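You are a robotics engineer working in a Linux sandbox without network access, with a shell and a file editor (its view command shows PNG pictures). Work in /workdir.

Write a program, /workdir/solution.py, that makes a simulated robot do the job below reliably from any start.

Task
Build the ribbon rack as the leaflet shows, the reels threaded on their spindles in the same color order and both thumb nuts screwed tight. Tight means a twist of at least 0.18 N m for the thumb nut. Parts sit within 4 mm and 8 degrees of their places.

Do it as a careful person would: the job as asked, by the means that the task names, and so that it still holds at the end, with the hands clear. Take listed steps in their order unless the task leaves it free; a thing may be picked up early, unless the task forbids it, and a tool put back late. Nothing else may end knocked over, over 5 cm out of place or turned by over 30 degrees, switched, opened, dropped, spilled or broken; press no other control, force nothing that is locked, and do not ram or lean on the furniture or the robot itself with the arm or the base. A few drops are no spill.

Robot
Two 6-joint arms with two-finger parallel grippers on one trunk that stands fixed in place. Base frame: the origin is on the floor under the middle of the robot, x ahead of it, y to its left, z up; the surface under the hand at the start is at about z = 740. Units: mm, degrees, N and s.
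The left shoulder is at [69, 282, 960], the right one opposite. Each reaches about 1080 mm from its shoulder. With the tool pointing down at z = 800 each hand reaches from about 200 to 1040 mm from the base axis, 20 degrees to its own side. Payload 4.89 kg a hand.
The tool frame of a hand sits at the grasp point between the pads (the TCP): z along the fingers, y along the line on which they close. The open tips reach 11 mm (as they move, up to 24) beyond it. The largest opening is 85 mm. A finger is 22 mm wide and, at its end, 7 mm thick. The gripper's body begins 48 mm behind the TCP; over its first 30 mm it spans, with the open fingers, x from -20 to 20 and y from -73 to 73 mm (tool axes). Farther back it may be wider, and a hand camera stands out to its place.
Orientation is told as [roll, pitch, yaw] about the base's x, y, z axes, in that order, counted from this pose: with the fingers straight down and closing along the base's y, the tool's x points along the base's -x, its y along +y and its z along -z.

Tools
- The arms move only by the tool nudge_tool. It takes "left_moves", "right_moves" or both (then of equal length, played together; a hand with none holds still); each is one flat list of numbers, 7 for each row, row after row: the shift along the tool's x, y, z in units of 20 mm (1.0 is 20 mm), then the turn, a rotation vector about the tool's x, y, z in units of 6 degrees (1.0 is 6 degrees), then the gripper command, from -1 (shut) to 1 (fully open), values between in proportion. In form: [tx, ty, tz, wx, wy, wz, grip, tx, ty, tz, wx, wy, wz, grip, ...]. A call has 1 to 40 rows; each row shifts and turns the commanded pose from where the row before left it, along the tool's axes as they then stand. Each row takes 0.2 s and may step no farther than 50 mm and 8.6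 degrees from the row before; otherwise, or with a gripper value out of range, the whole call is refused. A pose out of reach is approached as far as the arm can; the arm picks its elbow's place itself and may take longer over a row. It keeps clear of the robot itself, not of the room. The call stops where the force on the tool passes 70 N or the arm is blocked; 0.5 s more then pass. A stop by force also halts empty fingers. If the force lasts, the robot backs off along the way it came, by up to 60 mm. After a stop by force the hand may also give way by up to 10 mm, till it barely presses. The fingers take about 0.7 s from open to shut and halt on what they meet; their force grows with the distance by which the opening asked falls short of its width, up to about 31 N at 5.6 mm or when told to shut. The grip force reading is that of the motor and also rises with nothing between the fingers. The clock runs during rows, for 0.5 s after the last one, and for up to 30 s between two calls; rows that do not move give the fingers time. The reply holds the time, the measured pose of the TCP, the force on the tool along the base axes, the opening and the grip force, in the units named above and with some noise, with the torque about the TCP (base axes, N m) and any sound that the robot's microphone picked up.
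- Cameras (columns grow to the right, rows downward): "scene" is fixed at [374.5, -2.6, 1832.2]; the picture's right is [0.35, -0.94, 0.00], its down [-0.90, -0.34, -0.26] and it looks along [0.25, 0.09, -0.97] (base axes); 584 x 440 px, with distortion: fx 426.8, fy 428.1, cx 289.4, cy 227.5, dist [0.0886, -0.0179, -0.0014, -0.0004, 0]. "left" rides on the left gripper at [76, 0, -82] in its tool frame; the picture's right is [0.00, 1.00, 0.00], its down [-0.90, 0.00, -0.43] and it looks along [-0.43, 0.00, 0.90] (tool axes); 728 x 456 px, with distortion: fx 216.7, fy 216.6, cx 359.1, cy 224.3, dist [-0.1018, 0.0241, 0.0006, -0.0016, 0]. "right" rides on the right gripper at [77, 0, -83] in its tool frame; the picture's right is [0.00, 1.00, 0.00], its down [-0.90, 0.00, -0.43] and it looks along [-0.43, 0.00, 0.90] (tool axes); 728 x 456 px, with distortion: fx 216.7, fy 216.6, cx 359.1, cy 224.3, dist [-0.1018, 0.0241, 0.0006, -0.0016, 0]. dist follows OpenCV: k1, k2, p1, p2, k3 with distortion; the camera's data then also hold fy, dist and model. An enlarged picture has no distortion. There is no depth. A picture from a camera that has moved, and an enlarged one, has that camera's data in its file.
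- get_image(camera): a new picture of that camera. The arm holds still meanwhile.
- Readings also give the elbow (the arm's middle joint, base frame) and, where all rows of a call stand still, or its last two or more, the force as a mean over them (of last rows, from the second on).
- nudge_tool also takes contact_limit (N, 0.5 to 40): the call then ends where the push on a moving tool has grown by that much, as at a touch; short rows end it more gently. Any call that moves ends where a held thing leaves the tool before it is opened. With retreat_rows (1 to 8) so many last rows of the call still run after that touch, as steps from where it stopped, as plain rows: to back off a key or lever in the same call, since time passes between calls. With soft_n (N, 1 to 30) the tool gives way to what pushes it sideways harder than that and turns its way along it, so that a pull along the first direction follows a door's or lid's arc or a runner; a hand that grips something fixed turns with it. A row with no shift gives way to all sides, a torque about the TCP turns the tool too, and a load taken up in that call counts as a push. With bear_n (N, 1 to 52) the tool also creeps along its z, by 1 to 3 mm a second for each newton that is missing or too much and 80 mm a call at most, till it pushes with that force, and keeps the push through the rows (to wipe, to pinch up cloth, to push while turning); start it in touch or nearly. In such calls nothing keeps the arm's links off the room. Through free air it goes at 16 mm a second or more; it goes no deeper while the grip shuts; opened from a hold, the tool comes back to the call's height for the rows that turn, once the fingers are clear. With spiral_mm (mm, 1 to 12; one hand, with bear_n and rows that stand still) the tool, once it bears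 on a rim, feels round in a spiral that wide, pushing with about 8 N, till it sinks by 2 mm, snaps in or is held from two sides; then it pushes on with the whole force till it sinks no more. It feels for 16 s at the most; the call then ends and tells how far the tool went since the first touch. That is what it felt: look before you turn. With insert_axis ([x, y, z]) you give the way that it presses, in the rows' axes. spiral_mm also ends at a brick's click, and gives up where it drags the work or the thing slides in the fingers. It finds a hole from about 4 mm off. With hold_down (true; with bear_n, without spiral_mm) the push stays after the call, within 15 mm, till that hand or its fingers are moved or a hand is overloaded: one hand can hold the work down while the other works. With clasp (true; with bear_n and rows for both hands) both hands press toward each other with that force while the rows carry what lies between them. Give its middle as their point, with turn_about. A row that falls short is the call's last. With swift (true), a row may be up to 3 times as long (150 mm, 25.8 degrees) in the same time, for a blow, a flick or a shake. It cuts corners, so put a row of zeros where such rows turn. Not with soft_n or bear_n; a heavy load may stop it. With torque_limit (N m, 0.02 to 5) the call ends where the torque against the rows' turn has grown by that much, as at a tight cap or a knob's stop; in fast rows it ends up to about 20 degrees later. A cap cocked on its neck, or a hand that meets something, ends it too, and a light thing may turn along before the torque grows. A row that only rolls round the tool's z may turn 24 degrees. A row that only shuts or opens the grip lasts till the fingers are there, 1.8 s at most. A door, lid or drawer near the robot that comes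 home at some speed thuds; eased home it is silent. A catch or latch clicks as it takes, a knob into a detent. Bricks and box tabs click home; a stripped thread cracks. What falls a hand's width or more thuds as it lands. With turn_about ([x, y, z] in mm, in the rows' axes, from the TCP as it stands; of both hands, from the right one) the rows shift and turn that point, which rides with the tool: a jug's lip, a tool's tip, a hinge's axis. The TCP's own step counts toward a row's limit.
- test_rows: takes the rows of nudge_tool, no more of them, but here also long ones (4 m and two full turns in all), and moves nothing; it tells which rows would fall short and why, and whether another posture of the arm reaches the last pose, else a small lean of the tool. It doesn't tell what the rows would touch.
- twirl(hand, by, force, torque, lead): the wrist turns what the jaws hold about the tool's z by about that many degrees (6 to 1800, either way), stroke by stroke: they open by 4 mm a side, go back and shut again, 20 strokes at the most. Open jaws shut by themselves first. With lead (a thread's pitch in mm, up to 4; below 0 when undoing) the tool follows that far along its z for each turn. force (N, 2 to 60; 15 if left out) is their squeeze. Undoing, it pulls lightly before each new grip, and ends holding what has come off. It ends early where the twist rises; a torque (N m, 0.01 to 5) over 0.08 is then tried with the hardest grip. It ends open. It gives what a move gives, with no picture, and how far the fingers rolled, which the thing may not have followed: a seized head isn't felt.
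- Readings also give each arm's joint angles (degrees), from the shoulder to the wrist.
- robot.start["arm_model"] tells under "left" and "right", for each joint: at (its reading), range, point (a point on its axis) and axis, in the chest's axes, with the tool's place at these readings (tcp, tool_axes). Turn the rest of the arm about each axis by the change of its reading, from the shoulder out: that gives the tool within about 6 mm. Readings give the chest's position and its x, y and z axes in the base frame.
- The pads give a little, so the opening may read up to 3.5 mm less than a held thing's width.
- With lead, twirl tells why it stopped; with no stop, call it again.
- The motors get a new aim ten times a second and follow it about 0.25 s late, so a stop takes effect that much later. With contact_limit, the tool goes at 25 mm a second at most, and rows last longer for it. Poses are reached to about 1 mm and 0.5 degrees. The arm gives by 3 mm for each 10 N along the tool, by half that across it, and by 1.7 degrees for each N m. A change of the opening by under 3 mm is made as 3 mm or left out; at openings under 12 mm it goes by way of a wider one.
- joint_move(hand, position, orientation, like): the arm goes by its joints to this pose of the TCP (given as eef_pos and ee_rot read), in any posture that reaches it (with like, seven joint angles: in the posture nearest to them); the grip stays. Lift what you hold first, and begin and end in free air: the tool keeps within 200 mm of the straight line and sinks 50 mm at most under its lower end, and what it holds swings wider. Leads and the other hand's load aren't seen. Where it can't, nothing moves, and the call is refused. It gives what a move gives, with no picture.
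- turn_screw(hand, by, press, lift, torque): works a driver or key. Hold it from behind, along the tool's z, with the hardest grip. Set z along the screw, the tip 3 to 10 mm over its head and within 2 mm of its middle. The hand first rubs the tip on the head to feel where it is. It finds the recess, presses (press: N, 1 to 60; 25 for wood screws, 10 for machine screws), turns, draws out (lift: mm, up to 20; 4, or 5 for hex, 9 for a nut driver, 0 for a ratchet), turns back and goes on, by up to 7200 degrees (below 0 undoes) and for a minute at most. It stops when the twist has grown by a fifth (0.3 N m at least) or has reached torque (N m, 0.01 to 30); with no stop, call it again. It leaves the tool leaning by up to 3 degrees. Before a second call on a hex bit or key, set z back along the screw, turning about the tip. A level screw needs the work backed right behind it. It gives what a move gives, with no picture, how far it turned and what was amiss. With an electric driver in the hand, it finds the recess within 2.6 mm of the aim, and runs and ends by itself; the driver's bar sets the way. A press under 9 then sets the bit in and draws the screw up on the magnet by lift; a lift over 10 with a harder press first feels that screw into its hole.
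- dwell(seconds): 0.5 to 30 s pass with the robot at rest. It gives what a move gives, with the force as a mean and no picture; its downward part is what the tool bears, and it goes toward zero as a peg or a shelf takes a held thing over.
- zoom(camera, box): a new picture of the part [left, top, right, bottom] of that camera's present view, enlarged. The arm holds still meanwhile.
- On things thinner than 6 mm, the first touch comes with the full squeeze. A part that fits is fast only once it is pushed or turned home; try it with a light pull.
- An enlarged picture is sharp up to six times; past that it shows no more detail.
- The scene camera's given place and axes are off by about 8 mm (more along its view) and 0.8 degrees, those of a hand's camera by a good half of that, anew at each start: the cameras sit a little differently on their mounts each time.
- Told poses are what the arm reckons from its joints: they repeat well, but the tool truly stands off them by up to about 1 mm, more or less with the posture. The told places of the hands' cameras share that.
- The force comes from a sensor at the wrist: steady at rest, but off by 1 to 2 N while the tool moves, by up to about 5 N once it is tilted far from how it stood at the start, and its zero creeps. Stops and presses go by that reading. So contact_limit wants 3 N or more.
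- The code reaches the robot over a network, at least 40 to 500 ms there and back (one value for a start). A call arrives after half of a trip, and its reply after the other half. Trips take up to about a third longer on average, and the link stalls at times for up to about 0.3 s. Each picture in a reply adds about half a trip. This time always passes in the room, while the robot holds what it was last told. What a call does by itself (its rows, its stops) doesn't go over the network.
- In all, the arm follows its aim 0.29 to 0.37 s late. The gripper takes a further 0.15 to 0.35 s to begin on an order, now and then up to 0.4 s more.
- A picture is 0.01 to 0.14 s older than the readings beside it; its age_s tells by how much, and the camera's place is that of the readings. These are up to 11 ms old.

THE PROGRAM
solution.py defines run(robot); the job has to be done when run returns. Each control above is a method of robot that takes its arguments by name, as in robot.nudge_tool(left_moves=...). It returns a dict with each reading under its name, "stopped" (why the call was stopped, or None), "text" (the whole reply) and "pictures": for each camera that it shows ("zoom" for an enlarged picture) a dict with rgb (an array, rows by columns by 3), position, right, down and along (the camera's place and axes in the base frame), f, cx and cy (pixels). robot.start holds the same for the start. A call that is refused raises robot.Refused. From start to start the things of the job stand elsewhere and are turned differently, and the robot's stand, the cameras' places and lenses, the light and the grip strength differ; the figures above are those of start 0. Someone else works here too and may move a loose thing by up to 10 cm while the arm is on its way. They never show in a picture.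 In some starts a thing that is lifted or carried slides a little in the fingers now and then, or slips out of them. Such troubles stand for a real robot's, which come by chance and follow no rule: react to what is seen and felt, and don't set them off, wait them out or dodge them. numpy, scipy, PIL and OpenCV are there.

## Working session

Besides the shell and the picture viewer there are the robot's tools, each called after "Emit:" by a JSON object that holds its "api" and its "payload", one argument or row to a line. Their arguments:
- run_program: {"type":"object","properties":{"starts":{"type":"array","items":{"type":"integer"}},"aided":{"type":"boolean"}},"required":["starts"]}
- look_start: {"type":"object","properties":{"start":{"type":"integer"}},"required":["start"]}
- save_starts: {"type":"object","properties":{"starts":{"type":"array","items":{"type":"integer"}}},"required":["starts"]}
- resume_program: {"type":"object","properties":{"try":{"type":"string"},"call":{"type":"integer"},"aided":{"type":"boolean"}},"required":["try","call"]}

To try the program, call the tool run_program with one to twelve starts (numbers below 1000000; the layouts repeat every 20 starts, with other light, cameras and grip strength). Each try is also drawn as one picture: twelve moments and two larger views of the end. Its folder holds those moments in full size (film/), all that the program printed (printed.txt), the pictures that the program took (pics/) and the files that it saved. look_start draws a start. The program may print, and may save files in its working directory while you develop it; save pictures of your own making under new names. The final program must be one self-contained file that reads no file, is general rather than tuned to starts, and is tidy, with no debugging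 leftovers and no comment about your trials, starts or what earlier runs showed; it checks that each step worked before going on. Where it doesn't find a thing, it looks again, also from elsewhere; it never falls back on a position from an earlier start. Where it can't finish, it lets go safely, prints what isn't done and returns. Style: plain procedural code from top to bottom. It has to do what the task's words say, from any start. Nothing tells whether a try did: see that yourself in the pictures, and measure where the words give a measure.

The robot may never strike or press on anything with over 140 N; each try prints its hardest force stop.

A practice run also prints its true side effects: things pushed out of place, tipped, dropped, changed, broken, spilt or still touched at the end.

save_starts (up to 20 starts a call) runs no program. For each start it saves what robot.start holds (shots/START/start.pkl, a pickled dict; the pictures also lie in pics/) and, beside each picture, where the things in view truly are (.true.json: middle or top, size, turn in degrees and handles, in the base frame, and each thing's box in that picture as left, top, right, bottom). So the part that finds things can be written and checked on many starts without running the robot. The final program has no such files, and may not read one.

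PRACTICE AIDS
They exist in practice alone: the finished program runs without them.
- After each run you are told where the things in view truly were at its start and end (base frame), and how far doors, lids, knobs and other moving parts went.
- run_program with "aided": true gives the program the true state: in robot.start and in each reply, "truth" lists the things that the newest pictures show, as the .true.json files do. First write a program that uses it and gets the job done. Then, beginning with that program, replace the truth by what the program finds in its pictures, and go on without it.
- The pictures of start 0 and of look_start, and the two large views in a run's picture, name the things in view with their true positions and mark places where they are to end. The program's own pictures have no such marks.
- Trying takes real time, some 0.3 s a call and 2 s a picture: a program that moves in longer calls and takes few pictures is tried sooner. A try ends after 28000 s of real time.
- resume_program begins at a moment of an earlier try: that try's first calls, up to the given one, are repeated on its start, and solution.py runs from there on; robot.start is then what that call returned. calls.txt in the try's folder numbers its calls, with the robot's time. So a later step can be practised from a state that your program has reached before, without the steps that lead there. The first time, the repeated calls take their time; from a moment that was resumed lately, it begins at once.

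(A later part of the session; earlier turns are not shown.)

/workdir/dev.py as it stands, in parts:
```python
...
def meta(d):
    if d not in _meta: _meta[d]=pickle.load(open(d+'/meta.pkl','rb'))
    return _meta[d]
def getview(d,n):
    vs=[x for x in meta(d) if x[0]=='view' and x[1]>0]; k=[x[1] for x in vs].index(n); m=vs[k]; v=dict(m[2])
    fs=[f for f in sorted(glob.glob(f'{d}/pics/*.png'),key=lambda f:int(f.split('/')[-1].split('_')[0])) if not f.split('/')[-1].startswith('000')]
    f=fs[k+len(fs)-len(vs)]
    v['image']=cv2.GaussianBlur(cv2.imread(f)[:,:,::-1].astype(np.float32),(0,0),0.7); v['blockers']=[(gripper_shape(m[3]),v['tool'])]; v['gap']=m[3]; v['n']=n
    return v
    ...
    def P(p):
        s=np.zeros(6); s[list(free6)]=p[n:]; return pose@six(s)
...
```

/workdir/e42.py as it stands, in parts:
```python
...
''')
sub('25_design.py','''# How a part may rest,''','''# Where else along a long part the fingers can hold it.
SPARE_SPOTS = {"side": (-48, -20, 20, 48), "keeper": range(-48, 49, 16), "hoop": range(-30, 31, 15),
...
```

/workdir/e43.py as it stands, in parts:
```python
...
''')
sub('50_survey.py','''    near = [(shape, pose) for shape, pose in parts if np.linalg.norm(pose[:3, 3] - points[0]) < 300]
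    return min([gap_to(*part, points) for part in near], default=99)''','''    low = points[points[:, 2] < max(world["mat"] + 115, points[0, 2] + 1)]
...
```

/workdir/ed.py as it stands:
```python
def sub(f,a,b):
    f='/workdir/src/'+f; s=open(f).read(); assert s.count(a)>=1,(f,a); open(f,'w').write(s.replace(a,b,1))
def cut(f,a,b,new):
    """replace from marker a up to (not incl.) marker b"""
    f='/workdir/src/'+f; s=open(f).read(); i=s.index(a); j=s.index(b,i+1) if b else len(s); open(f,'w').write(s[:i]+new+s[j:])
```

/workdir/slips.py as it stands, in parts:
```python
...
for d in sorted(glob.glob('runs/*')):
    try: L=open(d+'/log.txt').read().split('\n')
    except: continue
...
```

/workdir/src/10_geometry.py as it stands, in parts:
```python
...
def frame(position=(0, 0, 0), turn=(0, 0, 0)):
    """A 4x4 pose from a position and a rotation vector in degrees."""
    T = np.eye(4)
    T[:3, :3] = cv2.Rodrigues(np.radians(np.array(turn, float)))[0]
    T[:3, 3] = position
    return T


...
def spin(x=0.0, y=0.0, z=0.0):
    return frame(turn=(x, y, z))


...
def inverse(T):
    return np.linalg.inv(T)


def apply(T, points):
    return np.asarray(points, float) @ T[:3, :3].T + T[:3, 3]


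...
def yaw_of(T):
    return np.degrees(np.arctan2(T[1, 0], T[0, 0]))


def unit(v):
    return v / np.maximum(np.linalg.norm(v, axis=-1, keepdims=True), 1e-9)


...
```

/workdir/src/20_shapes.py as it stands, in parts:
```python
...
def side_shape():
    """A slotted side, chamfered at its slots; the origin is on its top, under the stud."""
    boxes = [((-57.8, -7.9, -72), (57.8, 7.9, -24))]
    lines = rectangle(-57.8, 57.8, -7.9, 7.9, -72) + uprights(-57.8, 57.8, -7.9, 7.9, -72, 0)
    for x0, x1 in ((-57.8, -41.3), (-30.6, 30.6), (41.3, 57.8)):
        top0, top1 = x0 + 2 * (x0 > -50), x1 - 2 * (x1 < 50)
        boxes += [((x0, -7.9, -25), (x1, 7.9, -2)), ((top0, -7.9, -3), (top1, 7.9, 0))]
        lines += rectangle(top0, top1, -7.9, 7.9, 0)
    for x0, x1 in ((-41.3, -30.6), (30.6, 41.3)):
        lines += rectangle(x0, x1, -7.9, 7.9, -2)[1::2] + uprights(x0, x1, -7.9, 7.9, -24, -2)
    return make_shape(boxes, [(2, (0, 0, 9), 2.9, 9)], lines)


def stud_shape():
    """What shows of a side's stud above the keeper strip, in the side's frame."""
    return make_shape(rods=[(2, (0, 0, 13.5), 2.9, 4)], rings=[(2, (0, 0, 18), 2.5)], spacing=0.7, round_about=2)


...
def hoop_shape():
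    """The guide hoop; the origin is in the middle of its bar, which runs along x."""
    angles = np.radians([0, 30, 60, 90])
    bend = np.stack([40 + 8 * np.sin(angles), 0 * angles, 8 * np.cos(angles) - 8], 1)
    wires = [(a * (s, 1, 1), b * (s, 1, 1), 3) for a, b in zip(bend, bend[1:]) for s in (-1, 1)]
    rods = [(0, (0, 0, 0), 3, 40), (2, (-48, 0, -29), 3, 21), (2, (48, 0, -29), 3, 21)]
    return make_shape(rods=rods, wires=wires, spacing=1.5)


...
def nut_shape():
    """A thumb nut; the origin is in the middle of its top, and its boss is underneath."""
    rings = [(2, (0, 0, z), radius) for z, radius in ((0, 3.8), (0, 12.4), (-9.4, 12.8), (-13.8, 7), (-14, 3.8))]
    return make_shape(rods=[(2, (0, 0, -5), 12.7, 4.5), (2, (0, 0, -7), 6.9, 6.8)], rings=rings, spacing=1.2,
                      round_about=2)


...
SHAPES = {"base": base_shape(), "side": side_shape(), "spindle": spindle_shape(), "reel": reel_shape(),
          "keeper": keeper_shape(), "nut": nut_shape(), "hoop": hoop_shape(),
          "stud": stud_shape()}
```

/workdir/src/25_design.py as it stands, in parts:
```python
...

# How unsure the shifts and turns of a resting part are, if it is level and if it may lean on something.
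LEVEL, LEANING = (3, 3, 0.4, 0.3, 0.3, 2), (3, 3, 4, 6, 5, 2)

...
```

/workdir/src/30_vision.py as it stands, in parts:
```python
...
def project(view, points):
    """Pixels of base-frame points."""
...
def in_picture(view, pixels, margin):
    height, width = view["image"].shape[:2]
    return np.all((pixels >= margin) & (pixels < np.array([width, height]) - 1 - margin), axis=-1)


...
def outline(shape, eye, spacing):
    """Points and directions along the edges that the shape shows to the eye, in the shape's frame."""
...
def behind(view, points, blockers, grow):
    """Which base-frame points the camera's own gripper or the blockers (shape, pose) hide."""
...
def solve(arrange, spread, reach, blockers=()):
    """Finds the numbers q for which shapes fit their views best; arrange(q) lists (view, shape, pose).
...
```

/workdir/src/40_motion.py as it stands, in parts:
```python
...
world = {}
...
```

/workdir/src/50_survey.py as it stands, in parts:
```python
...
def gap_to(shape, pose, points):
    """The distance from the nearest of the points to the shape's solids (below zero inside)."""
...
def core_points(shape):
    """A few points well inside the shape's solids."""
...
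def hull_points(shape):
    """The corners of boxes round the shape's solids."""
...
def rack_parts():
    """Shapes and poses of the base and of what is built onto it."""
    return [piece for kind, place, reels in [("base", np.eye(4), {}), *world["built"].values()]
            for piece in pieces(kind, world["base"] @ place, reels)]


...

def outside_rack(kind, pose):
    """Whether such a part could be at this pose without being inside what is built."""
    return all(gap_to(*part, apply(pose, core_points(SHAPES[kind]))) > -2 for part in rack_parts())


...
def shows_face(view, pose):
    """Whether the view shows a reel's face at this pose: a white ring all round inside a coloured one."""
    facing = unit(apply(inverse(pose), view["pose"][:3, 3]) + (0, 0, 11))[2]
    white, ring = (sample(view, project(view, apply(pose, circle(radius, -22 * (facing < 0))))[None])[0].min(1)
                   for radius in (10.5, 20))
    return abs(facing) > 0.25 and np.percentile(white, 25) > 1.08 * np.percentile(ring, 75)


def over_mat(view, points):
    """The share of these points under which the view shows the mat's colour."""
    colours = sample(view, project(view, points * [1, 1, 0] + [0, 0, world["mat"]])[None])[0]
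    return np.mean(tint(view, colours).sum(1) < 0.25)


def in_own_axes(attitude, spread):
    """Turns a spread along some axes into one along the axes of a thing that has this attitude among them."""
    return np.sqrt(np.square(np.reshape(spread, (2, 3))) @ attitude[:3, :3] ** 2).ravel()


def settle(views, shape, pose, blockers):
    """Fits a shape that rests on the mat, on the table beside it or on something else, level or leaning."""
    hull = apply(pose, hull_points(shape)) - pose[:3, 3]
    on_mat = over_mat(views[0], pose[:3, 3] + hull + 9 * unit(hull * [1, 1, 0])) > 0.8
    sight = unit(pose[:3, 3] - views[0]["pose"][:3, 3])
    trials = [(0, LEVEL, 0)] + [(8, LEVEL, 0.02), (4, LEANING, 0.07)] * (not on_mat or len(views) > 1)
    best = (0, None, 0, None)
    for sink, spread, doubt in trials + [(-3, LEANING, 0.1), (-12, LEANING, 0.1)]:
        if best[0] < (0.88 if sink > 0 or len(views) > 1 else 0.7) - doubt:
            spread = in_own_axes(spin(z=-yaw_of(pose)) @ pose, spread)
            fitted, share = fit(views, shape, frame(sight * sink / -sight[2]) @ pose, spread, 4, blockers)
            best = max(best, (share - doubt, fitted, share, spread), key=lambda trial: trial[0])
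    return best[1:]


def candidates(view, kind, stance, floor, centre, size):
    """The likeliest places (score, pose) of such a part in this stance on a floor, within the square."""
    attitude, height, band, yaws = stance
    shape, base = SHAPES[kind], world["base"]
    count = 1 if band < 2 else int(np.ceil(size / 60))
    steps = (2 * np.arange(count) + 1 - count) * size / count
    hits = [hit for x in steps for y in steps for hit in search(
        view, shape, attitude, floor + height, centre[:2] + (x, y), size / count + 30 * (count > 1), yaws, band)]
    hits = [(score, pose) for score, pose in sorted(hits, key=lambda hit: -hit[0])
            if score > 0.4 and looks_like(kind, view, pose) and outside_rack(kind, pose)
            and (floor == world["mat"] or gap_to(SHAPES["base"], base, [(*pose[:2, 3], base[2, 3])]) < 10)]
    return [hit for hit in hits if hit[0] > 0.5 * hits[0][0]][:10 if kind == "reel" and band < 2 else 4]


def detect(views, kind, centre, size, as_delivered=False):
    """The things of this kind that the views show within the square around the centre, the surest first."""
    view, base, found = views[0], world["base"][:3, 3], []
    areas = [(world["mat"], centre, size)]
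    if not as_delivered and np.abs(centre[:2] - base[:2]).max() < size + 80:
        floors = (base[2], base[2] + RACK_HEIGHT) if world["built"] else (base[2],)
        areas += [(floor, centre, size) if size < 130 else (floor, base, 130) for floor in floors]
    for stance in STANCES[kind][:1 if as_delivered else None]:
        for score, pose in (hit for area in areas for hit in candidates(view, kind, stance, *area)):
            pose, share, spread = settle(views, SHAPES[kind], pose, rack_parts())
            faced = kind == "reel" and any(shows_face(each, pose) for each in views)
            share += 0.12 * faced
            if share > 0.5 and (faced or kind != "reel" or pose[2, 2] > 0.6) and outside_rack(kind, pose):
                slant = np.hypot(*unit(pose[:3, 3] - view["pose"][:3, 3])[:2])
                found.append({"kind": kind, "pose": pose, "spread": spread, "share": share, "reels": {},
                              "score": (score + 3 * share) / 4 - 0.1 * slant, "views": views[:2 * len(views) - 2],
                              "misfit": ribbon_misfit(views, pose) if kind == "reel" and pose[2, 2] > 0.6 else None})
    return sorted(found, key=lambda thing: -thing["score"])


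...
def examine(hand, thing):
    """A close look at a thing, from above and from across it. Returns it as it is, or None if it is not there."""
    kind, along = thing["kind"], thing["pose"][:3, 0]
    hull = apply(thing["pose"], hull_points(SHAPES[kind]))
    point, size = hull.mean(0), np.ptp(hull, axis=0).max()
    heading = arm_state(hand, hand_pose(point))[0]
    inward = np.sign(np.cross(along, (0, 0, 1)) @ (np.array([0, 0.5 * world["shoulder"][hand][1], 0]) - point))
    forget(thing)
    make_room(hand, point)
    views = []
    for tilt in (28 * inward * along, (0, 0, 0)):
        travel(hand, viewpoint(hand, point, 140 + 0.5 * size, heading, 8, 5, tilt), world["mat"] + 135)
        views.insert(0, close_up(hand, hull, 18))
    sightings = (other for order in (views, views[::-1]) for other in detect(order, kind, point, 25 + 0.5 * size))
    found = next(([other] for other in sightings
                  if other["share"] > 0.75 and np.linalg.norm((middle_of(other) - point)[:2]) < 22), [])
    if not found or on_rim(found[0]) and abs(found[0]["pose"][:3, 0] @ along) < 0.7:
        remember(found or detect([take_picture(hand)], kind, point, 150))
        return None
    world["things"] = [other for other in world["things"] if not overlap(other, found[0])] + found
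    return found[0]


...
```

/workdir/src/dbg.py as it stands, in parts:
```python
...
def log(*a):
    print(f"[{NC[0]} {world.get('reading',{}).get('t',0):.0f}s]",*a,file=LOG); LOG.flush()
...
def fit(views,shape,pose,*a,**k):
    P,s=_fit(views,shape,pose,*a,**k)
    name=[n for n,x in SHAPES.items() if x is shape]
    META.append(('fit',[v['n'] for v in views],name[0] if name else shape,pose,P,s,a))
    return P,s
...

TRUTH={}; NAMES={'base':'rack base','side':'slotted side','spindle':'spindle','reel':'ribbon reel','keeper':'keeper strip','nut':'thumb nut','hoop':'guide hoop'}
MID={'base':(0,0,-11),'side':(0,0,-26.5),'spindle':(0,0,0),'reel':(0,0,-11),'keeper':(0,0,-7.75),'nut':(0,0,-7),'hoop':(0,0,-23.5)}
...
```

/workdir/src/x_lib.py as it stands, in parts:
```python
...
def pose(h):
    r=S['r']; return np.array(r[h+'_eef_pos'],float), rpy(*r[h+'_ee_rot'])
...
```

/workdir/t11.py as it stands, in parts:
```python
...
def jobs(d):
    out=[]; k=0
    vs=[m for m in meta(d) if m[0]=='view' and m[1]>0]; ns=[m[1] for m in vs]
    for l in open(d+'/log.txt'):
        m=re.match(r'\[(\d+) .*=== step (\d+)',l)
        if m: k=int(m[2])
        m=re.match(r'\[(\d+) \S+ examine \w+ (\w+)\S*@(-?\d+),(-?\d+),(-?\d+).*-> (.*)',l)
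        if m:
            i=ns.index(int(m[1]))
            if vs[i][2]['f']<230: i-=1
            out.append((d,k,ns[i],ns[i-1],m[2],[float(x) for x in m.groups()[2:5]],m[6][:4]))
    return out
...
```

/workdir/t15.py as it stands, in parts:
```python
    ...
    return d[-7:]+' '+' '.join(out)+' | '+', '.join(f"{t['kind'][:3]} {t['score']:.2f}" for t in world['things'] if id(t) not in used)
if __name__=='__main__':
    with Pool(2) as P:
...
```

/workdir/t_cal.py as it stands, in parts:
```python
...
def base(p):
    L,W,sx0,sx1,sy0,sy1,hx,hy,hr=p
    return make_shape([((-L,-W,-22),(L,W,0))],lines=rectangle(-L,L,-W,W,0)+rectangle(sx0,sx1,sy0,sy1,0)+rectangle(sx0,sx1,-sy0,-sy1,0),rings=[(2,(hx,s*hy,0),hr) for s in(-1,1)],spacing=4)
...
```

```bash
cd /workdir && cat > t20.py <<'EOF'
# examine benchmark over aided runs
import re,sys,dev,time
from dev import *
from multiprocessing import Pool
NAMES={'side':'slotted side','spindle':'spindle','reel':'ribbon reel','keeper':'keeper strip','nut':'thumb nut','hoop':'guide hoop'}
MID={'side':(0,0,-26.5),'spindle':(0,0,0),'reel':(0,0,-11),'keeper':(0,0,-7.75),'nut':(0,0,-7),'hoop':(0,0,-23.5)}
def jobs(d):
    out=[]; k=0; dropped=False
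    vs=[m for m in meta(d) if m[0]=='view' and m[1]>0]; ns=[m[1] for m in vs]; tr={m[1]:m[2] for m in meta(d) if m[0]=='truth'}
    for l in open(d+'/log.txt'):
        m=re.match(r'\[(\d+) .*=== step (\d+)',l)
        if m: k=int(m[2]); dropped=False
        if 'slipped' in l: dropped=True
        m=re.match(r'\[(\d+) \S+ examine \w+ (\w+)\S*@(-?\d+),(-?\d+),(-?\d+).*-> (.*)',l)
        if m:
            i=ns.index(int(m[1]))
            if vs[i][2]['f']<230: i-=1
            kind=m[2]; v=vs[i][2]; p=np.array([float(x) for x in m.groups()[2:5]])
            a,b=vs[i][2],vs[i-1][2]
            # the point both views look at
            A=[np.eye(3)-np.outer(x['pose'][:3,2],x['pose'][:3,2]) for x in (a,b)]
            q=np.linalg.solve(A[0]+A[1],A[0]@a['pose'][:3,3]+A[1]@b['pose'][:3,3]) if kind in('side','hoop') else p-(0,0,8)
            T=[t for t in tr.get(ns[i],[]) if t['name']==NAMES[kind]]
            out.append(dict(d=d,k=k,a=ns[i],b=ns[i-1],kind=kind,p=p,res=m[6][:4],T=T,dropped=dropped,thr='x'))
    return out
def load(j):
    world.clear(); world.update(pickle.load(open(j['d']+f"/ck{j['k']}.pkl",'rb')))
    return [getview(j['d'],j['a']),getview(j['d'],j['b'])]
def classify(j):
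    w=pickle.load(open(j['d']+f"/ck{j['k']}.pkl",'rb'))
    built=[(w['base']@pl)[:3,3] for kk,pl,r in w['built'].values() if kk==j['kind']]
    T=[t for t in j['T'] if np.linalg.norm(np.array(t['centre'][:2])-j['p'][:2])<(40 if j['kind'] in('side','hoop') else 25) and not any(np.linalg.norm(b[:2]-t['centre'][:2])<6 for b in built) and not (j['kind']=='reel' and abs(t['centre'][2]-803)<2)]
    j['true']=T[0] if T else None
def go(j):
    views=load(j); kind=j['kind']; p=j['p'].copy(); size=np.ptp(hull_points(SHAPES[kind]),axis=0).max(); t0=time.time()
    f=next((f for f in (detect(o,kind,p,25+0.5*size) for o in (views,views[::-1])) if f and f[0]['share']>0.75),[])
    r='-'; err=None
    if f:
        x=f[0]; r=f"{x['share']:.2f} {x['pose'][:3,3].round().astype(int)} t{np.degrees(np.arccos(min(1,x['pose'][2,2]))):.0f}"
        if j['T']: err=min(np.linalg.norm(apply(x['pose'],MID[kind])-t['centre']) for t in j['T']); r+=f' err {err:.1f}'
    return j,r,err,time.time()-t0
def all_jobs():
    J=[j for d in sorted(glob.glob('/workdir/runs/03[1238]*')) for j in jobs(d)]
    for j in J: classify(j)
    J=[j for j in J if not (j['d'].endswith('038_start214') and j['a']>660) and not (j['d'].endswith('038_start213') and j['a']>668)]
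    pos=[j for j in J if j['dropped'] and (j['true'] or j['kind']=='nut' and j['res']!='None')]
    seen=set(); P=[]
    for j in pos:
        key=(j['d'],j['kind'],tuple(np.round(np.array(j['true']['centre'] if j['true'] else j['p'])/12)))
        if key not in seen: seen.add(key); P.append(j)
    neg=[j for j in J if j['dropped'] and not j['true'] and j not in pos] if 0 else [j for j in J if j['dropped'] and not j['true'] and not any(j is x for x in pos)]
    rng=np.random.default_rng(0); N=[j for j in neg if j['res']!='None']+[neg[i] for i in rng.permutation(len(neg))[:45]]
    return P,N
if __name__=='__main__':
    try: P,N=pickle.load(open('jobs20.pkl','rb'))
    except: P,N=all_jobs(); pickle.dump((P,N),open('jobs20.pkl','wb'))
    print(len(P),len(N)); tt=0
    with Pool(2) as pool:
        for tag,J in (('P',P),('N',N)):
            if tag not in sys.argv[1]: continue
            ok=0
            for j,r,err,t in pool.imap(go,J):
                tt+=t; good=(err is not None and err<2.5) or (tag=='N' and r=='-'); ok+=good
                if not good: print(tag,j['d'][-12:].replace('_start','/'),j['a'],j['kind'],j['p'].astype(int),j['res'],j['true'] and (j['true']['centre'],j['true']['tilt']),'|',r)
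            print(tag,ok,len(J),'time',round(tt))
EOF
time python3 t20.py PN
```

```text
93 48
P 032/202 90 side [749  19 820] None ([749.0, 19.0, 797.0], 0) | -
P 032/206 465 nut [507  -9 762] ('nu None | 0.95 [510 -35 760] t90
P 032/206 473 nut [508 -10 756] ('nu None | 0.98 [508 -11 762] t0
P 033/202 457 keeper [793 -49 764] None ([784.0, -33.0, 832.0], 0) | -
P 033/207 138 side [749  19 820] ('si ([749.0, 20.0, 797.0], 0) | -
P 033/209 202 reel [517   4 772] ('re ([515.0, 3.0, 769.0], 24) | 0.79 [519   0 780] t4 err 4.1
P 033/209 658 nut [ 539 -216  763] ('nu None | 1.00 [ 540 -215  763] t0
P 033/210 62 side [698 -70 819] None ([698.0, -69.0, 797.0], 0) | -
P 033/213 84 side [750 120 821] None ([749.0, 119.0, 797.0], 0) | -
P 038/205 562 nut [874 -76 761] ('nu None | 0.99 [878 -74 739] t180
P 038/205 573 nut [878 -74 739] ('nu None | 0.98 [878 -74 739] t180
P 038/205 645 nut [ 605 -238  747] ('nu None | 0.96 [ 604 -236  758] t1
P 038/205 694 nut [ 605 -239  761] ('nu None | 0.91 [ 604 -239  758] t2
P 038/210 69 side [702 -63 819] None ([726.0, -82.0, 778.0], 90) | -
P 038/210 192 side [ 726 -109  778] None ([728.0, -82.0, 778.0], 90) | -
P 038/211 174 reel [627 -86 770] None ([632.0, -86.0, 773.0], 33) | -
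P 038/213 519 nut [672 212 762] ('nu None | 1.00 [667 219 762] t0
P 038/213 576 nut [786 162 762] ('nu None | 1.00 [787 162 762] t0
P 038/213 626 hoop [617  50 799] None ([624.0, 81.0, 765.0], 90) | -
P 038/214 592 nut [513 -52 761] ('nu None | 1.00 [513 -51 762] t0
P 73 93 time 155
N 038/213 643 hoop [737 112 816] ('ho None | 0.94 [730 111 832] t0 err 118.5
N 038/213 654 hoop [729 110 832] ('ho None | 0.89 [751 110 829] t0 err 136.2
N 038/213 667 hoop [766 110 823] ('ho None | 0.84 [772 110 773] t90 err 148.3
N 032/213 982 keeper [820 138 789] None None | 0.76 [781 115 839] t8 err 3.7
N 038/213 654 hoop [729 110 832] ('ho None | 0.89 [751 110 829] t0 err 136.2
N 032/213 896 keeper [766 141 772] None None | 0.77 [781 116 839] t17 err 3.4
N 42 48 time 425
real	3m43.558s
user	7m5.501s
sys	0m1.037s
```

```bash
cd /workdir && cat > e45.py <<'EOF'
from ed import *
cut('50_survey.py','def settle(','def candidates(','''def settle(views, shape, pose, blockers):
    """Fits a shape that rests on the mat, on the table beside it or on something else, level or leaning.

    Returns the share of its outline that fits, less a doubt about odd ways to rest, its pose and that pose's spread."""
    hull = apply(pose, hull_points(shape)) - pose[:3, 3]
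    on_mat = over_mat(views[0], pose[:3, 3] + hull + 9 * unit(hull * [1, 1, 0])) > 0.8
    sight = unit(pose[:3, 3] - views[0]["pose"][:3, 3])
    level, leaning, steep = (in_own_axes(spin(z=-yaw_of(pose)) @ pose, spread) for spread in (LEVEL, LEANING, STEEP))
    trials = [(0, level, 0)] + [(8, level, 0.02), (4, leaning, 0.07)] * (not on_mat or len(views) > 1)
    trials += [(-3, leaning, 0.1), (-12, leaning, 0.1)] + [(sink, steep, 0.1) for sink in (-10, 8)] * (len(views) > 1)
    best = (0, None, None)
    for sink, spread, doubt in trials:
        if best[0] < (0.88 if sink > 0 or len(views) > 1 else 0.7) - doubt:
            fitted = frame(sight * sink / -sight[2]) @ pose
            if spread is steep:
                for reach in (14, 8):
                    fitted, _ = fit(views, shape, fitted, steep, reach, blockers)
                spread = leaning
            fitted, share = fit(views, shape, fitted, spread, 4, blockers)
            best = max(best, (share - doubt, fitted, spread), key=lambda trial: trial[0])
    return best


def out_of_sight(view, shape, pose):
    """The share of a shape's outline that lies behind the rack or outside the view."""
    points = apply(pose, outline(shape, apply(inverse(pose), view["pose"][:3, 3]), 3.0)[0])
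    return np.mean(behind(view, points, rack_parts(), 0.8) | ~in_picture(view, project(view, points), 3))


''')
sub('25_design.py','''# How unsure the shifts and turns of a resting part are, if it is level and if it may lean on something.
LEVEL, LEANING = (3, 3, 0.4, 0.3, 0.3, 2), (3, 3, 4, 6, 5, 2)''','''# How unsure the shifts and turns of a resting part are, if it is level, if it leans and if it leans steeply.
LEVEL, LEANING, STEEP = (3, 3, 0.4, 0.3, 0.3, 2), (3, 3, 4, 6, 5, 2), (6, 6, 9, 20, 20, 6)''')
sub('50_survey.py','''            and (floor == world["mat"] or gap_to(SHAPES["base"], base, [(*pose[:2, 3], base[2, 3])]) < 10)]''',
'''            and (floor == world["mat"] or over_base(apply(pose, core_points(shape).mean(0))))]''')
sub('50_survey.py','''    shape, base = SHAPES[kind], world["base"]
    count''','''    shape = SHAPES[kind]
    count''')
sub('50_survey.py','''def outside_rack(''','''def over_base(point):
    return gap_to(SHAPES["base"], world["base"], [(*point[:2], world["base"][2, 3])]) < 15


def outside_rack(''')
cut('50_survey.py','''            pose, share, spread = settle(''','''                slant =''','''            share, pose, spread = settle(views, SHAPES[kind], pose, rack_parts())
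            if share < 0.35 or not outside_rack(kind, pose):
                continue
            faced = kind == "reel" and any(shows_face(each, pose) for each in views)
            share += 0.12 * faced - 0.6 * max(out_of_sight(view, SHAPES[kind], pose) - 0.2, 0)
            if share > 0.47 and (faced or kind != "reel" or pose[2, 2] > 0.6):
''')
sub('50_survey.py','other["share"] > 0.75','other["share"] > 0.72')
EOF
python3 e45.py; sed -i "s/f\[0\]\['share'\]>0.75/f[0]['share']>0.72/; s/if not good: print/if not good or (tag=='P' and float(r.split()[0])<0.8): print/" t20.py; time python3 t20.py PN | grep -v "nut.*None | [01]\.[09]. .* t\(0\|180\)$"
```

```text
93 48
P 032/202 90 side [749  19 820] None ([749.0, 19.0, 797.0], 0) | -
P 032/206 465 nut [507  -9 762] ('nu None | 0.95 [510 -35 760] t90
P 033/202 457 keeper [793 -49 764] None ([784.0, -33.0, 832.0], 0) | -
P 033/207 138 side [749  19 820] ('si ([749.0, 20.0, 797.0], 0) | -
P 033/210 62 side [698 -70 819] None ([698.0, -69.0, 797.0], 0) | -
P 033/213 84 side [750 120 821] None ([749.0, 119.0, 797.0], 0) | -
P 038/205 645 nut [ 605 -238  747] ('nu None | 0.89 [ 604 -236  758] t1
P 038/205 694 nut [ 605 -239  761] ('nu None | 0.84 [ 604 -239  758] t2
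P 038/211 174 reel [627 -86 770] None ([632.0, -86.0, 773.0], 33) | -
P 038/213 626 hoop [617  50 799] None ([624.0, 81.0, 765.0], 90) | -
P 038/214 314 spindle [714 344 764] ('sp ([714.0, 344.0, 771.0], 90) | 0.79 [714 344 771] t0 err 0.4
P 038/214 524 keeper [833  12 760] ('ke ([831.0, 12.0, 763.0], 172) | 0.88 [831  12 763] t8 err 7.3
P 75 93 time 225
N 48 48 time 641
real	5m31.499s
user	10m34.893s
sys	0m1.231s
```

```bash
cd /workdir && ls && wc -l src/* && cat build.sh sm.sh lg.sh
```

```text
__pycache__
build.sh
dev.py
e1.py
e40.py
e41.py
e42.py
e43.py
e44.py
e45.py
ed.py
jobs20.pkl
lg.sh
mont.py
pics
runs
sheet.py
shots
slips.py
sm.py
sm.sh
solution.py
src
src_bak_1224_1830
start0
t1.py
t10.py
t11.py
t12.py
t13.py
t14.py
t15.py
t2.py
t20.py
t3.py
t4.py
t5.py
t6.py
t7.py
t8.py
t8b.py
t9.py
t_cal.py
tr.py
v
   10 src/00_head.py
   59 src/10_geometry.py
  124 src/20_shapes.py
   68 src/25_design.py
  196 src/30_vision.py
   71 src/35_search.py
  227 src/40_motion.py
  442 src/50_survey.py
  223 src/60_handling.py
  312 src/70_steps.py
   61 src/90_run.py
  133 src/dbg.py
   12 src/x_gather.py
   47 src/x_lib.py
 1985 total
#!/bin/bash
# build.sh ["extra python line"]: development build with debug wrappers, e.g. "RESUME=('runs/x',3);STOP=4"
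cd /workdir; cat src/[0-8]*.py src/90_run.py src/dbg.py > solution.py; echo "$1" >> solution.py; python3 -m py_compile solution.py
#!/bin/bash
# sm.sh n: short summary of the last n runs
for d in $(ls -d /workdir/runs/* | tail -${1:-1}); do echo "## $d $(grep -c 'LAG' $d/log.txt) lags $(grep 'real time' $d/log.txt)"; python3 /workdir/sm.py $d; done
#!/bin/bash
# lg.sh [dir] [width]: log of a run
d=${1:-$(ls -d /workdir/runs/* | tail -1)}; grep -v "^  \|^Trace\|^$" $d/log.txt | sed 's/  */ /g; s/\[ /[/g; s/ \]/]/g; s/np.float[36][24]//g; s/call nudge_tool//; s/contact_limit/lim/; s/; the commanded pose now lies.*//; s/stopped in row/row/; s/ (\(left\|right\) hand)//;s/ M \[[^]]*\]//' | cut -c1-${2:-200}
```

```bash
cd /workdir && cat src/00_head.py src/10_geometry.py src/20_shapes.py src/25_design.py
```

```text
"""Builds the ribbon rack of the leaflet: sides, two loaded spindles, keeper strips, thumb nuts, guide hoop.

Lengths are in mm, angles in degrees, forces in N; poses are 4x4 matrices in the robot's base frame.
"""
from itertools import product

import cv2
import numpy as np
from scipy.optimize import least_squares, linear_sum_assignment
from scipy.spatial.transform import Rotation


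# ---------------------------------------------------------------- geometry

def frame(position=(0, 0, 0), turn=(0, 0, 0)):
    """A 4x4 pose from a position and a rotation vector in degrees."""
    T = np.eye(4)
    T[:3, :3] = cv2.Rodrigues(np.radians(np.array(turn, float)))[0]
    T[:3, 3] = position
    return T


def shift(x=0.0, y=0.0, z=0.0):
    return frame((x, y, z))


def spin(x=0.0, y=0.0, z=0.0):
    return frame(turn=(x, y, z))


def about(point, turn):
    """A turn about this point."""
    return frame(point, turn) @ frame(-np.asarray(point))


def inverse(T):
    return np.linalg.inv(T)


def apply(T, points):
    return np.asarray(points, float) @ T[:3, :3].T + T[:3, 3]


def turn_of(T):
    """The rotation vector of a pose, in degrees."""
    return np.degrees(Rotation.from_matrix(T[:3, :3]).as_rotvec())


def yaw_of(T):
    return np.degrees(np.arctan2(T[1, 0], T[0, 0]))


def unit(v):
    return v / np.maximum(np.linalg.norm(v, axis=-1, keepdims=True), 1e-9)


def distance(A, B):
    return np.linalg.norm(A[:3, 3] - B[:3, 3])


def turned_onto(a, b):
    """The least rotation that takes direction a to direction b."""
    axis = np.cross(a, b)
    return frame(turn=unit(axis) * np.degrees(np.arctan2(np.linalg.norm(axis), np.dot(a, b))))


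def hand_pose(position, yaw=0.0, pitch=0.0):
    """A tool pose that points down; a positive pitch leans its tip toward its camera's side."""
    return frame(position, (0, 0, yaw)) @ spin(y=pitch + 180)


# ---------------------------------------------------------------- the shapes of the kit's parts

def make_shape(boxes=(), rods=(), lines=(), rings=(), wires=(), spacing=2.0, round_about=None):
    """Solids (boxes: two corners; rods: axis, centre, radius, half length) and the edges that show on them
    (lines: two ends; rings: axis, centre, radius; wires, which show their flanks: two ends, radius)."""
    rods = [(axis, np.array(centre, float), radius, half) for axis, centre, radius, half in rods]
    flanked = [(centre - half * np.eye(3)[axis], centre + half * np.eye(3)[axis], radius)
               for axis, centre, radius, half in rods]
    return {"boxes": [(np.minimum(a, b).astype(float), np.maximum(a, b).astype(float)) for a, b in boxes],
            "rods": rods, "wires": flanked + list(wires),
            "lines": [(np.array(a, float), np.array(b, float)) for a, b in lines],
            "rings": [(axis, np.array(centre, float), radius) for axis, centre, radius in rings],
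            "spacing": spacing, "free": np.array([True] * 3 + [axis != round_about for axis in range(3)])}


def rectangle(x0, x1, y0, y1, z):
    corners = [(x0, y0, z), (x1, y0, z), (x1, y1, z), (x0, y1, z)]
    return list(zip(corners, corners[1:] + corners[:1]))


def uprights(x0, x1, y0, y1, z0, z1):
    return [((x, y, z0), (x, y, z1)) for x in (x0, x1) for y in (y0, y1)]


def gripper_shape(gap):
    """The gripper at this opening, in its tool frame."""
    half, tip = gap / 2, tip_depth(gap)
    boxes = [((-20, -40, -80), (20, 40, -48)), ((-40, -45, -240), (40, 45, -78))]
    for s in (-1, 1):
        boxes += [((-11, s * half, tip - 38), (11, s * (half + 7.5), tip - 1)),
                  ((-13, s * (half + 3), tip - 48), (13, s * (half + 16), tip - 22)),
                  ((-14, s * (half + 3), tip - 62), (14, s * (half + 30), tip - 38))]
        for k in np.linspace(0, 1, 4):
            y, z = 13 + k * (half - 5), -50 + k * (tip + 3)
            boxes.append(((-19.5, s * (y - 4), z - 10), (19.5, s * (y + 7), z + 7)))
    return make_shape(boxes)


def gripper_points(gap):
    """Points throughout the gripper and its camera."""
    camera = ((55, -24, -115), (102, 24, -68))
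    points = [(x, s * (gap / 2 + y), tip_depth(gap)) for x in (-5, 0, 5) for y in (0, 7.5) for s in (-1, 1)]
    for box in gripper_shape(gap)["boxes"] + [camera]:
        points += product(*(np.linspace(low, high, min(int((high - low) / 8) + 2, 6)) for low, high in zip(*box)))
    return np.array(points)


def tip_depth(gap):
    """How far the fingertips reach beyond the TCP at this opening."""
    return -32.6 + np.sqrt(57.2 ** 2 - (gap / 2 - 5.4) ** 2)


def side_shape():
    """A slotted side, chamfered at its slots; the origin is on its top, under the stud."""
    boxes = [((-57.8, -7.9, -72), (57.8, 7.9, -24))]
    lines = rectangle(-57.8, 57.8, -7.9, 7.9, -72) + uprights(-57.8, 57.8, -7.9, 7.9, -72, 0)
    for x0, x1 in ((-57.8, -41.3), (-30.6, 30.6), (41.3, 57.8)):
        top0, top1 = x0 + 2 * (x0 > -50), x1 - 2 * (x1 < 50)
        boxes += [((x0, -7.9, -25), (x1, 7.9, -2)), ((top0, -7.9, -3), (top1, 7.9, 0))]
        lines += rectangle(top0, top1, -7.9, 7.9, 0)
    for x0, x1 in ((-41.3, -30.6), (30.6, 41.3)):
        lines += rectangle(x0, x1, -7.9, 7.9, -2)[1::2] + uprights(x0, x1, -7.9, 7.9, -24, -2)
    return make_shape(boxes, [(2, (0, 0, 9), 2.9, 9)], lines)


def stud_shape():
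    """What shows of a side's stud above the keeper strip, in the side's frame."""
    return make_shape(rods=[(2, (0, 0, 13.5), 2.9, 4)], rings=[(2, (0, 0, 18), 2.5)], spacing=0.7, round_about=2)


def keeper_shape():
    """A keeper strip with its two feet; the origin is on its top, in the hole."""
    boxes = [((-57.9, -7.9, -9), (57.9, 7.9, 0))]
    lines = rectangle(-57.9, 57.9, -7.9, 7.9, 0) + rectangle(-57.9, 57.9, -7.9, 7.9, -9)
    lines += uprights(-57.9, 57.9, -7.9, 7.9, -9, 0)
    for x0, x1 in ((-40.5, -31.5), (31.5, 40.5)):
        boxes.append(((x0, -7, -15.5), (x1, 7, -8)))
        lines += rectangle(x0, x1, -7, 7, -15.5) + uprights(x0, x1, -7, 7, -15.5, -9)
    return make_shape(boxes, lines=lines, rings=[(2, (0, 0, 0), 3.6), (2, (0, 0, -9), 3.6)])


def spindle_shape():
    """A spindle along x, with its collar in the middle and its tapered ends."""
    rods = [(0, (0, 0, 0), 4.5, 81), (0, (0, 0, 0), 8.9, 13)]
    rings = [(0, (s * x, 0, 0), radius) for s in (-1, 1) for x, radius in ((14, 8), (86, 2.4))]
    return make_shape(rods=rods, rings=rings, round_about=0)


def hoop_shape():
    """The guide hoop; the origin is in the middle of its bar, which runs along x."""
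    angles = np.radians([0, 30, 60, 90])
    bend = np.stack([40 + 8 * np.sin(angles), 0 * angles, 8 * np.cos(angles) - 8], 1)
    wires = [(a * (s, 1, 1), b * (s, 1, 1), 3) for a, b in zip(bend, bend[1:]) for s in (-1, 1)]
    rods = [(0, (0, 0, 0), 3, 40), (2, (-48, 0, -29), 3, 21), (2, (48, 0, -29), 3, 21)]
    return make_shape(rods=rods, wires=wires, spacing=1.5)


def reel_shape():
    """A reel; the origin is in the middle of one face."""
    rings = [(2, (0, 0, z), radius) for z in (0, -22) for radius in (6, 15, 25, 28)]
    return make_shape(rods=[(2, (0, 0, -11), 27.2, 11)], rings=rings, spacing=3.0, round_about=2)


def nut_shape():
    """A thumb nut; the origin is in the middle of its top, and its boss is underneath."""
    rings = [(2, (0, 0, z), radius) for z, radius in ((0, 3.8), (0, 12.4), (-9.4, 12.8), (-13.8, 7), (-14, 3.8))]
    return make_shape(rods=[(2, (0, 0, -5), 12.7, 4.5), (2, (0, 0, -7), 6.9, 6.8)], rings=rings, spacing=1.2,
                      round_about=2)


def base_shape():
    """The base; the origin is in the middle of its top, and the hoop's holes lie toward -x."""
    lines = rectangle(-87.5, 87.5, -98, 98, 0)
    for s in (-1, 1):
        lines += rectangle(-45.1, 72.1, s * 60.5, s * 77.5, 0)
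    return make_shape([((-87.5, -98, -22), (87.5, 98, 0))], lines=lines,
                      rings=[(2, (-72.5, s * 48, 0), 3.6) for s in (-1, 1)], spacing=2.0)


SHAPES = {"base": base_shape(), "side": side_shape(), "spindle": spindle_shape(), "reel": reel_shape(),
          "keeper": keeper_shape(), "nut": nut_shape(), "hoop": hoop_shape(),
          "stud": stud_shape()}

# The leaflet: the colours on each spindle from left to right.
COLOUR_ORDER = {"back": ("blue", "purple", "pink", "black"), "front": ("red", "orange", "yellow", "green")}

# Each ribbon's red, green and blue as shares of its reel's white.
RIBBONS = {"blue": (0.28, 0.48, 0.88), "purple": (0.51, 0.34, 0.77), "pink": (0.98, 0.64, 0.82),
           "black": (0.22, 0.22, 0.23), "red": (0.82, 0.26, 0.29), "orange": (0.96, 0.58, 0.23),
           "yellow": (0.98, 0.88, 0.29), "green": (0.31, 0.66, 0.39)}

# Places in the base's frame, and in a side's frame.
SIDE_PLACES = {"left": shift(13.5, 69, 54), "right": shift(13.5, -69, 54)}
SPINDLE_PLACES = {"back": frame((49.5, 0, 34.5), (0, 0, 90)), "front": frame((-22.5, 0, 34.5), (0, 0, 90))}
HOOP_PLACE = frame((-72.5, 0, 32), (0, 0, 90))
KEEPER_PLACE = shift(z=9)
NUT_PLACE = shift(z=23)
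RACK_HEIGHT = 58

# The turn from a spindle's frame to that of a reel before its -x end.
OUTWARD = spin(y=-90)

# The turns after which a long part and a round one look the same.
EITHER_WAY = [np.eye(4), spin(z=180)]
ANY_WAY = [spin(z=yaw) for yaw in range(0, 360, 15)]

# How a part is gripped, by the turn about its x that the hand comes from (0: from its top):
# its width, the opening that goes round it, and where the fingertips go.
GRIPS = {"side": {0: (16, 30, (0, 0, -32)), -90: (72, 83, (48, -6, -36))},
         "keeper": {0: (16, 25, (0, 0, -8)), -90: (15.5, 26, (39, -6, -7.7)), 180: (16, 26, (26, 0, -1.5))},
         "hoop": {0: (6, 20, (0, 0, -8)), -90: (6, 20, (31, -2.5, 0))},
         "nut": {0: (26, 35, (0, 0, -9)), 180: (26, 35, (0, 0, -1.5))},
         "spindle": {0: (18, 30, (0, 0, -12))}, "reel": {0: (56, 67, (0, 0, -16))}}

# Where else along a long part the fingers can hold it.
SPARE_SPOTS = {"side": (-48, -20, 20, 48), "keeper": range(-48, 49, 16), "hoop": range(-30, 31, 15),
               "spindle": (-45, -27, 0, 27, 45)}

# How a part may rest, the usual way first: its attitude, the height over the mat at which its outline is
# sought, the band of heights that this outline spans, and the turns to try.
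ALL_ROUND, HALF_ROUND = range(0, 360, 4), range(0, 180, 4)
STANCES = {
    "reel": [(np.eye(4), 22, 1.5, [0]), (shift(y=-11) @ spin(x=90), 28, 30, range(0, 180, 8))],
    "nut": [(np.eye(4), 14, 1.5, [0]), (shift(z=-9.4) @ spin(x=180), 9.4, 1.5, [0]),
            (shift(y=-7) @ spin(x=90), 13, 15, range(0, 180, 10))],
    "side": [(np.eye(4), 72, 1.5, HALF_ROUND), (shift(0, -36, -8) @ spin(x=90), 16, 1.5, ALL_ROUND)],
    "spindle": [(np.eye(4), 17, 1.5, range(0, 180, 2)), (np.eye(4), 9, 1.5, range(0, 180, 2))],
    "hoop": [(np.eye(4), 50, 1.5, range(0, 180, 3)), (shift(y=-25) @ spin(x=90), 3, 1.5, ALL_ROUND)],
    "keeper": [(np.eye(4), 15.5, 1.5, HALF_ROUND), (shift(0, -8, -8) @ spin(x=90), 16, 1.5, ALL_ROUND),
               (shift(z=-9) @ spin(x=180), 9, 1.5, HALF_ROUND)],
}

# How unsure the shifts and turns of a resting part are, if it is level, if it leans and if it leans steeply.
LEVEL, LEANING, STEEP = (3, 3, 0.4, 0.3, 0.3, 2), (3, 3, 4, 6, 5, 2), (6, 6, 9, 20, 20, 6)

# The holders that the sides, the spindles and the hoop come in, in these parts' frames.
HOLDERS = {"side": make_shape([((-42, -15, -72), (42, 15, -59))]),
           "spindle": make_shape([((s * 49, -14, -17), (s * 61, 14, 3)) for s in (-1, 1)]),
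           "hoop": make_shape([((-63, -11, -50), (63, 11, -33))])}

# The twist (N m) to which the thumb nuts are screwed down, and how many setbacks in a row end the job.
TIGHTENING = 0.25
PATIENCE = 10

# How far to the right of the base's middle a forearm may go without nearing the wall.
ELBOW_ROOM = 570

# Where to look for parts, from the base's middle: at first with each hand, and then for a part that is missing.
FIRST_SPOTS = {"right": [(-90, 0), (-90, -200), (-90, -400), (110, -310)], "left": [(-90, 200), (-90, 380)]}
SEARCH_SPOTS = [(x, y) for x in (-90, 110, -200) for y in (-400, -200, 0, 200, 400)] + [(0, 520)]
```

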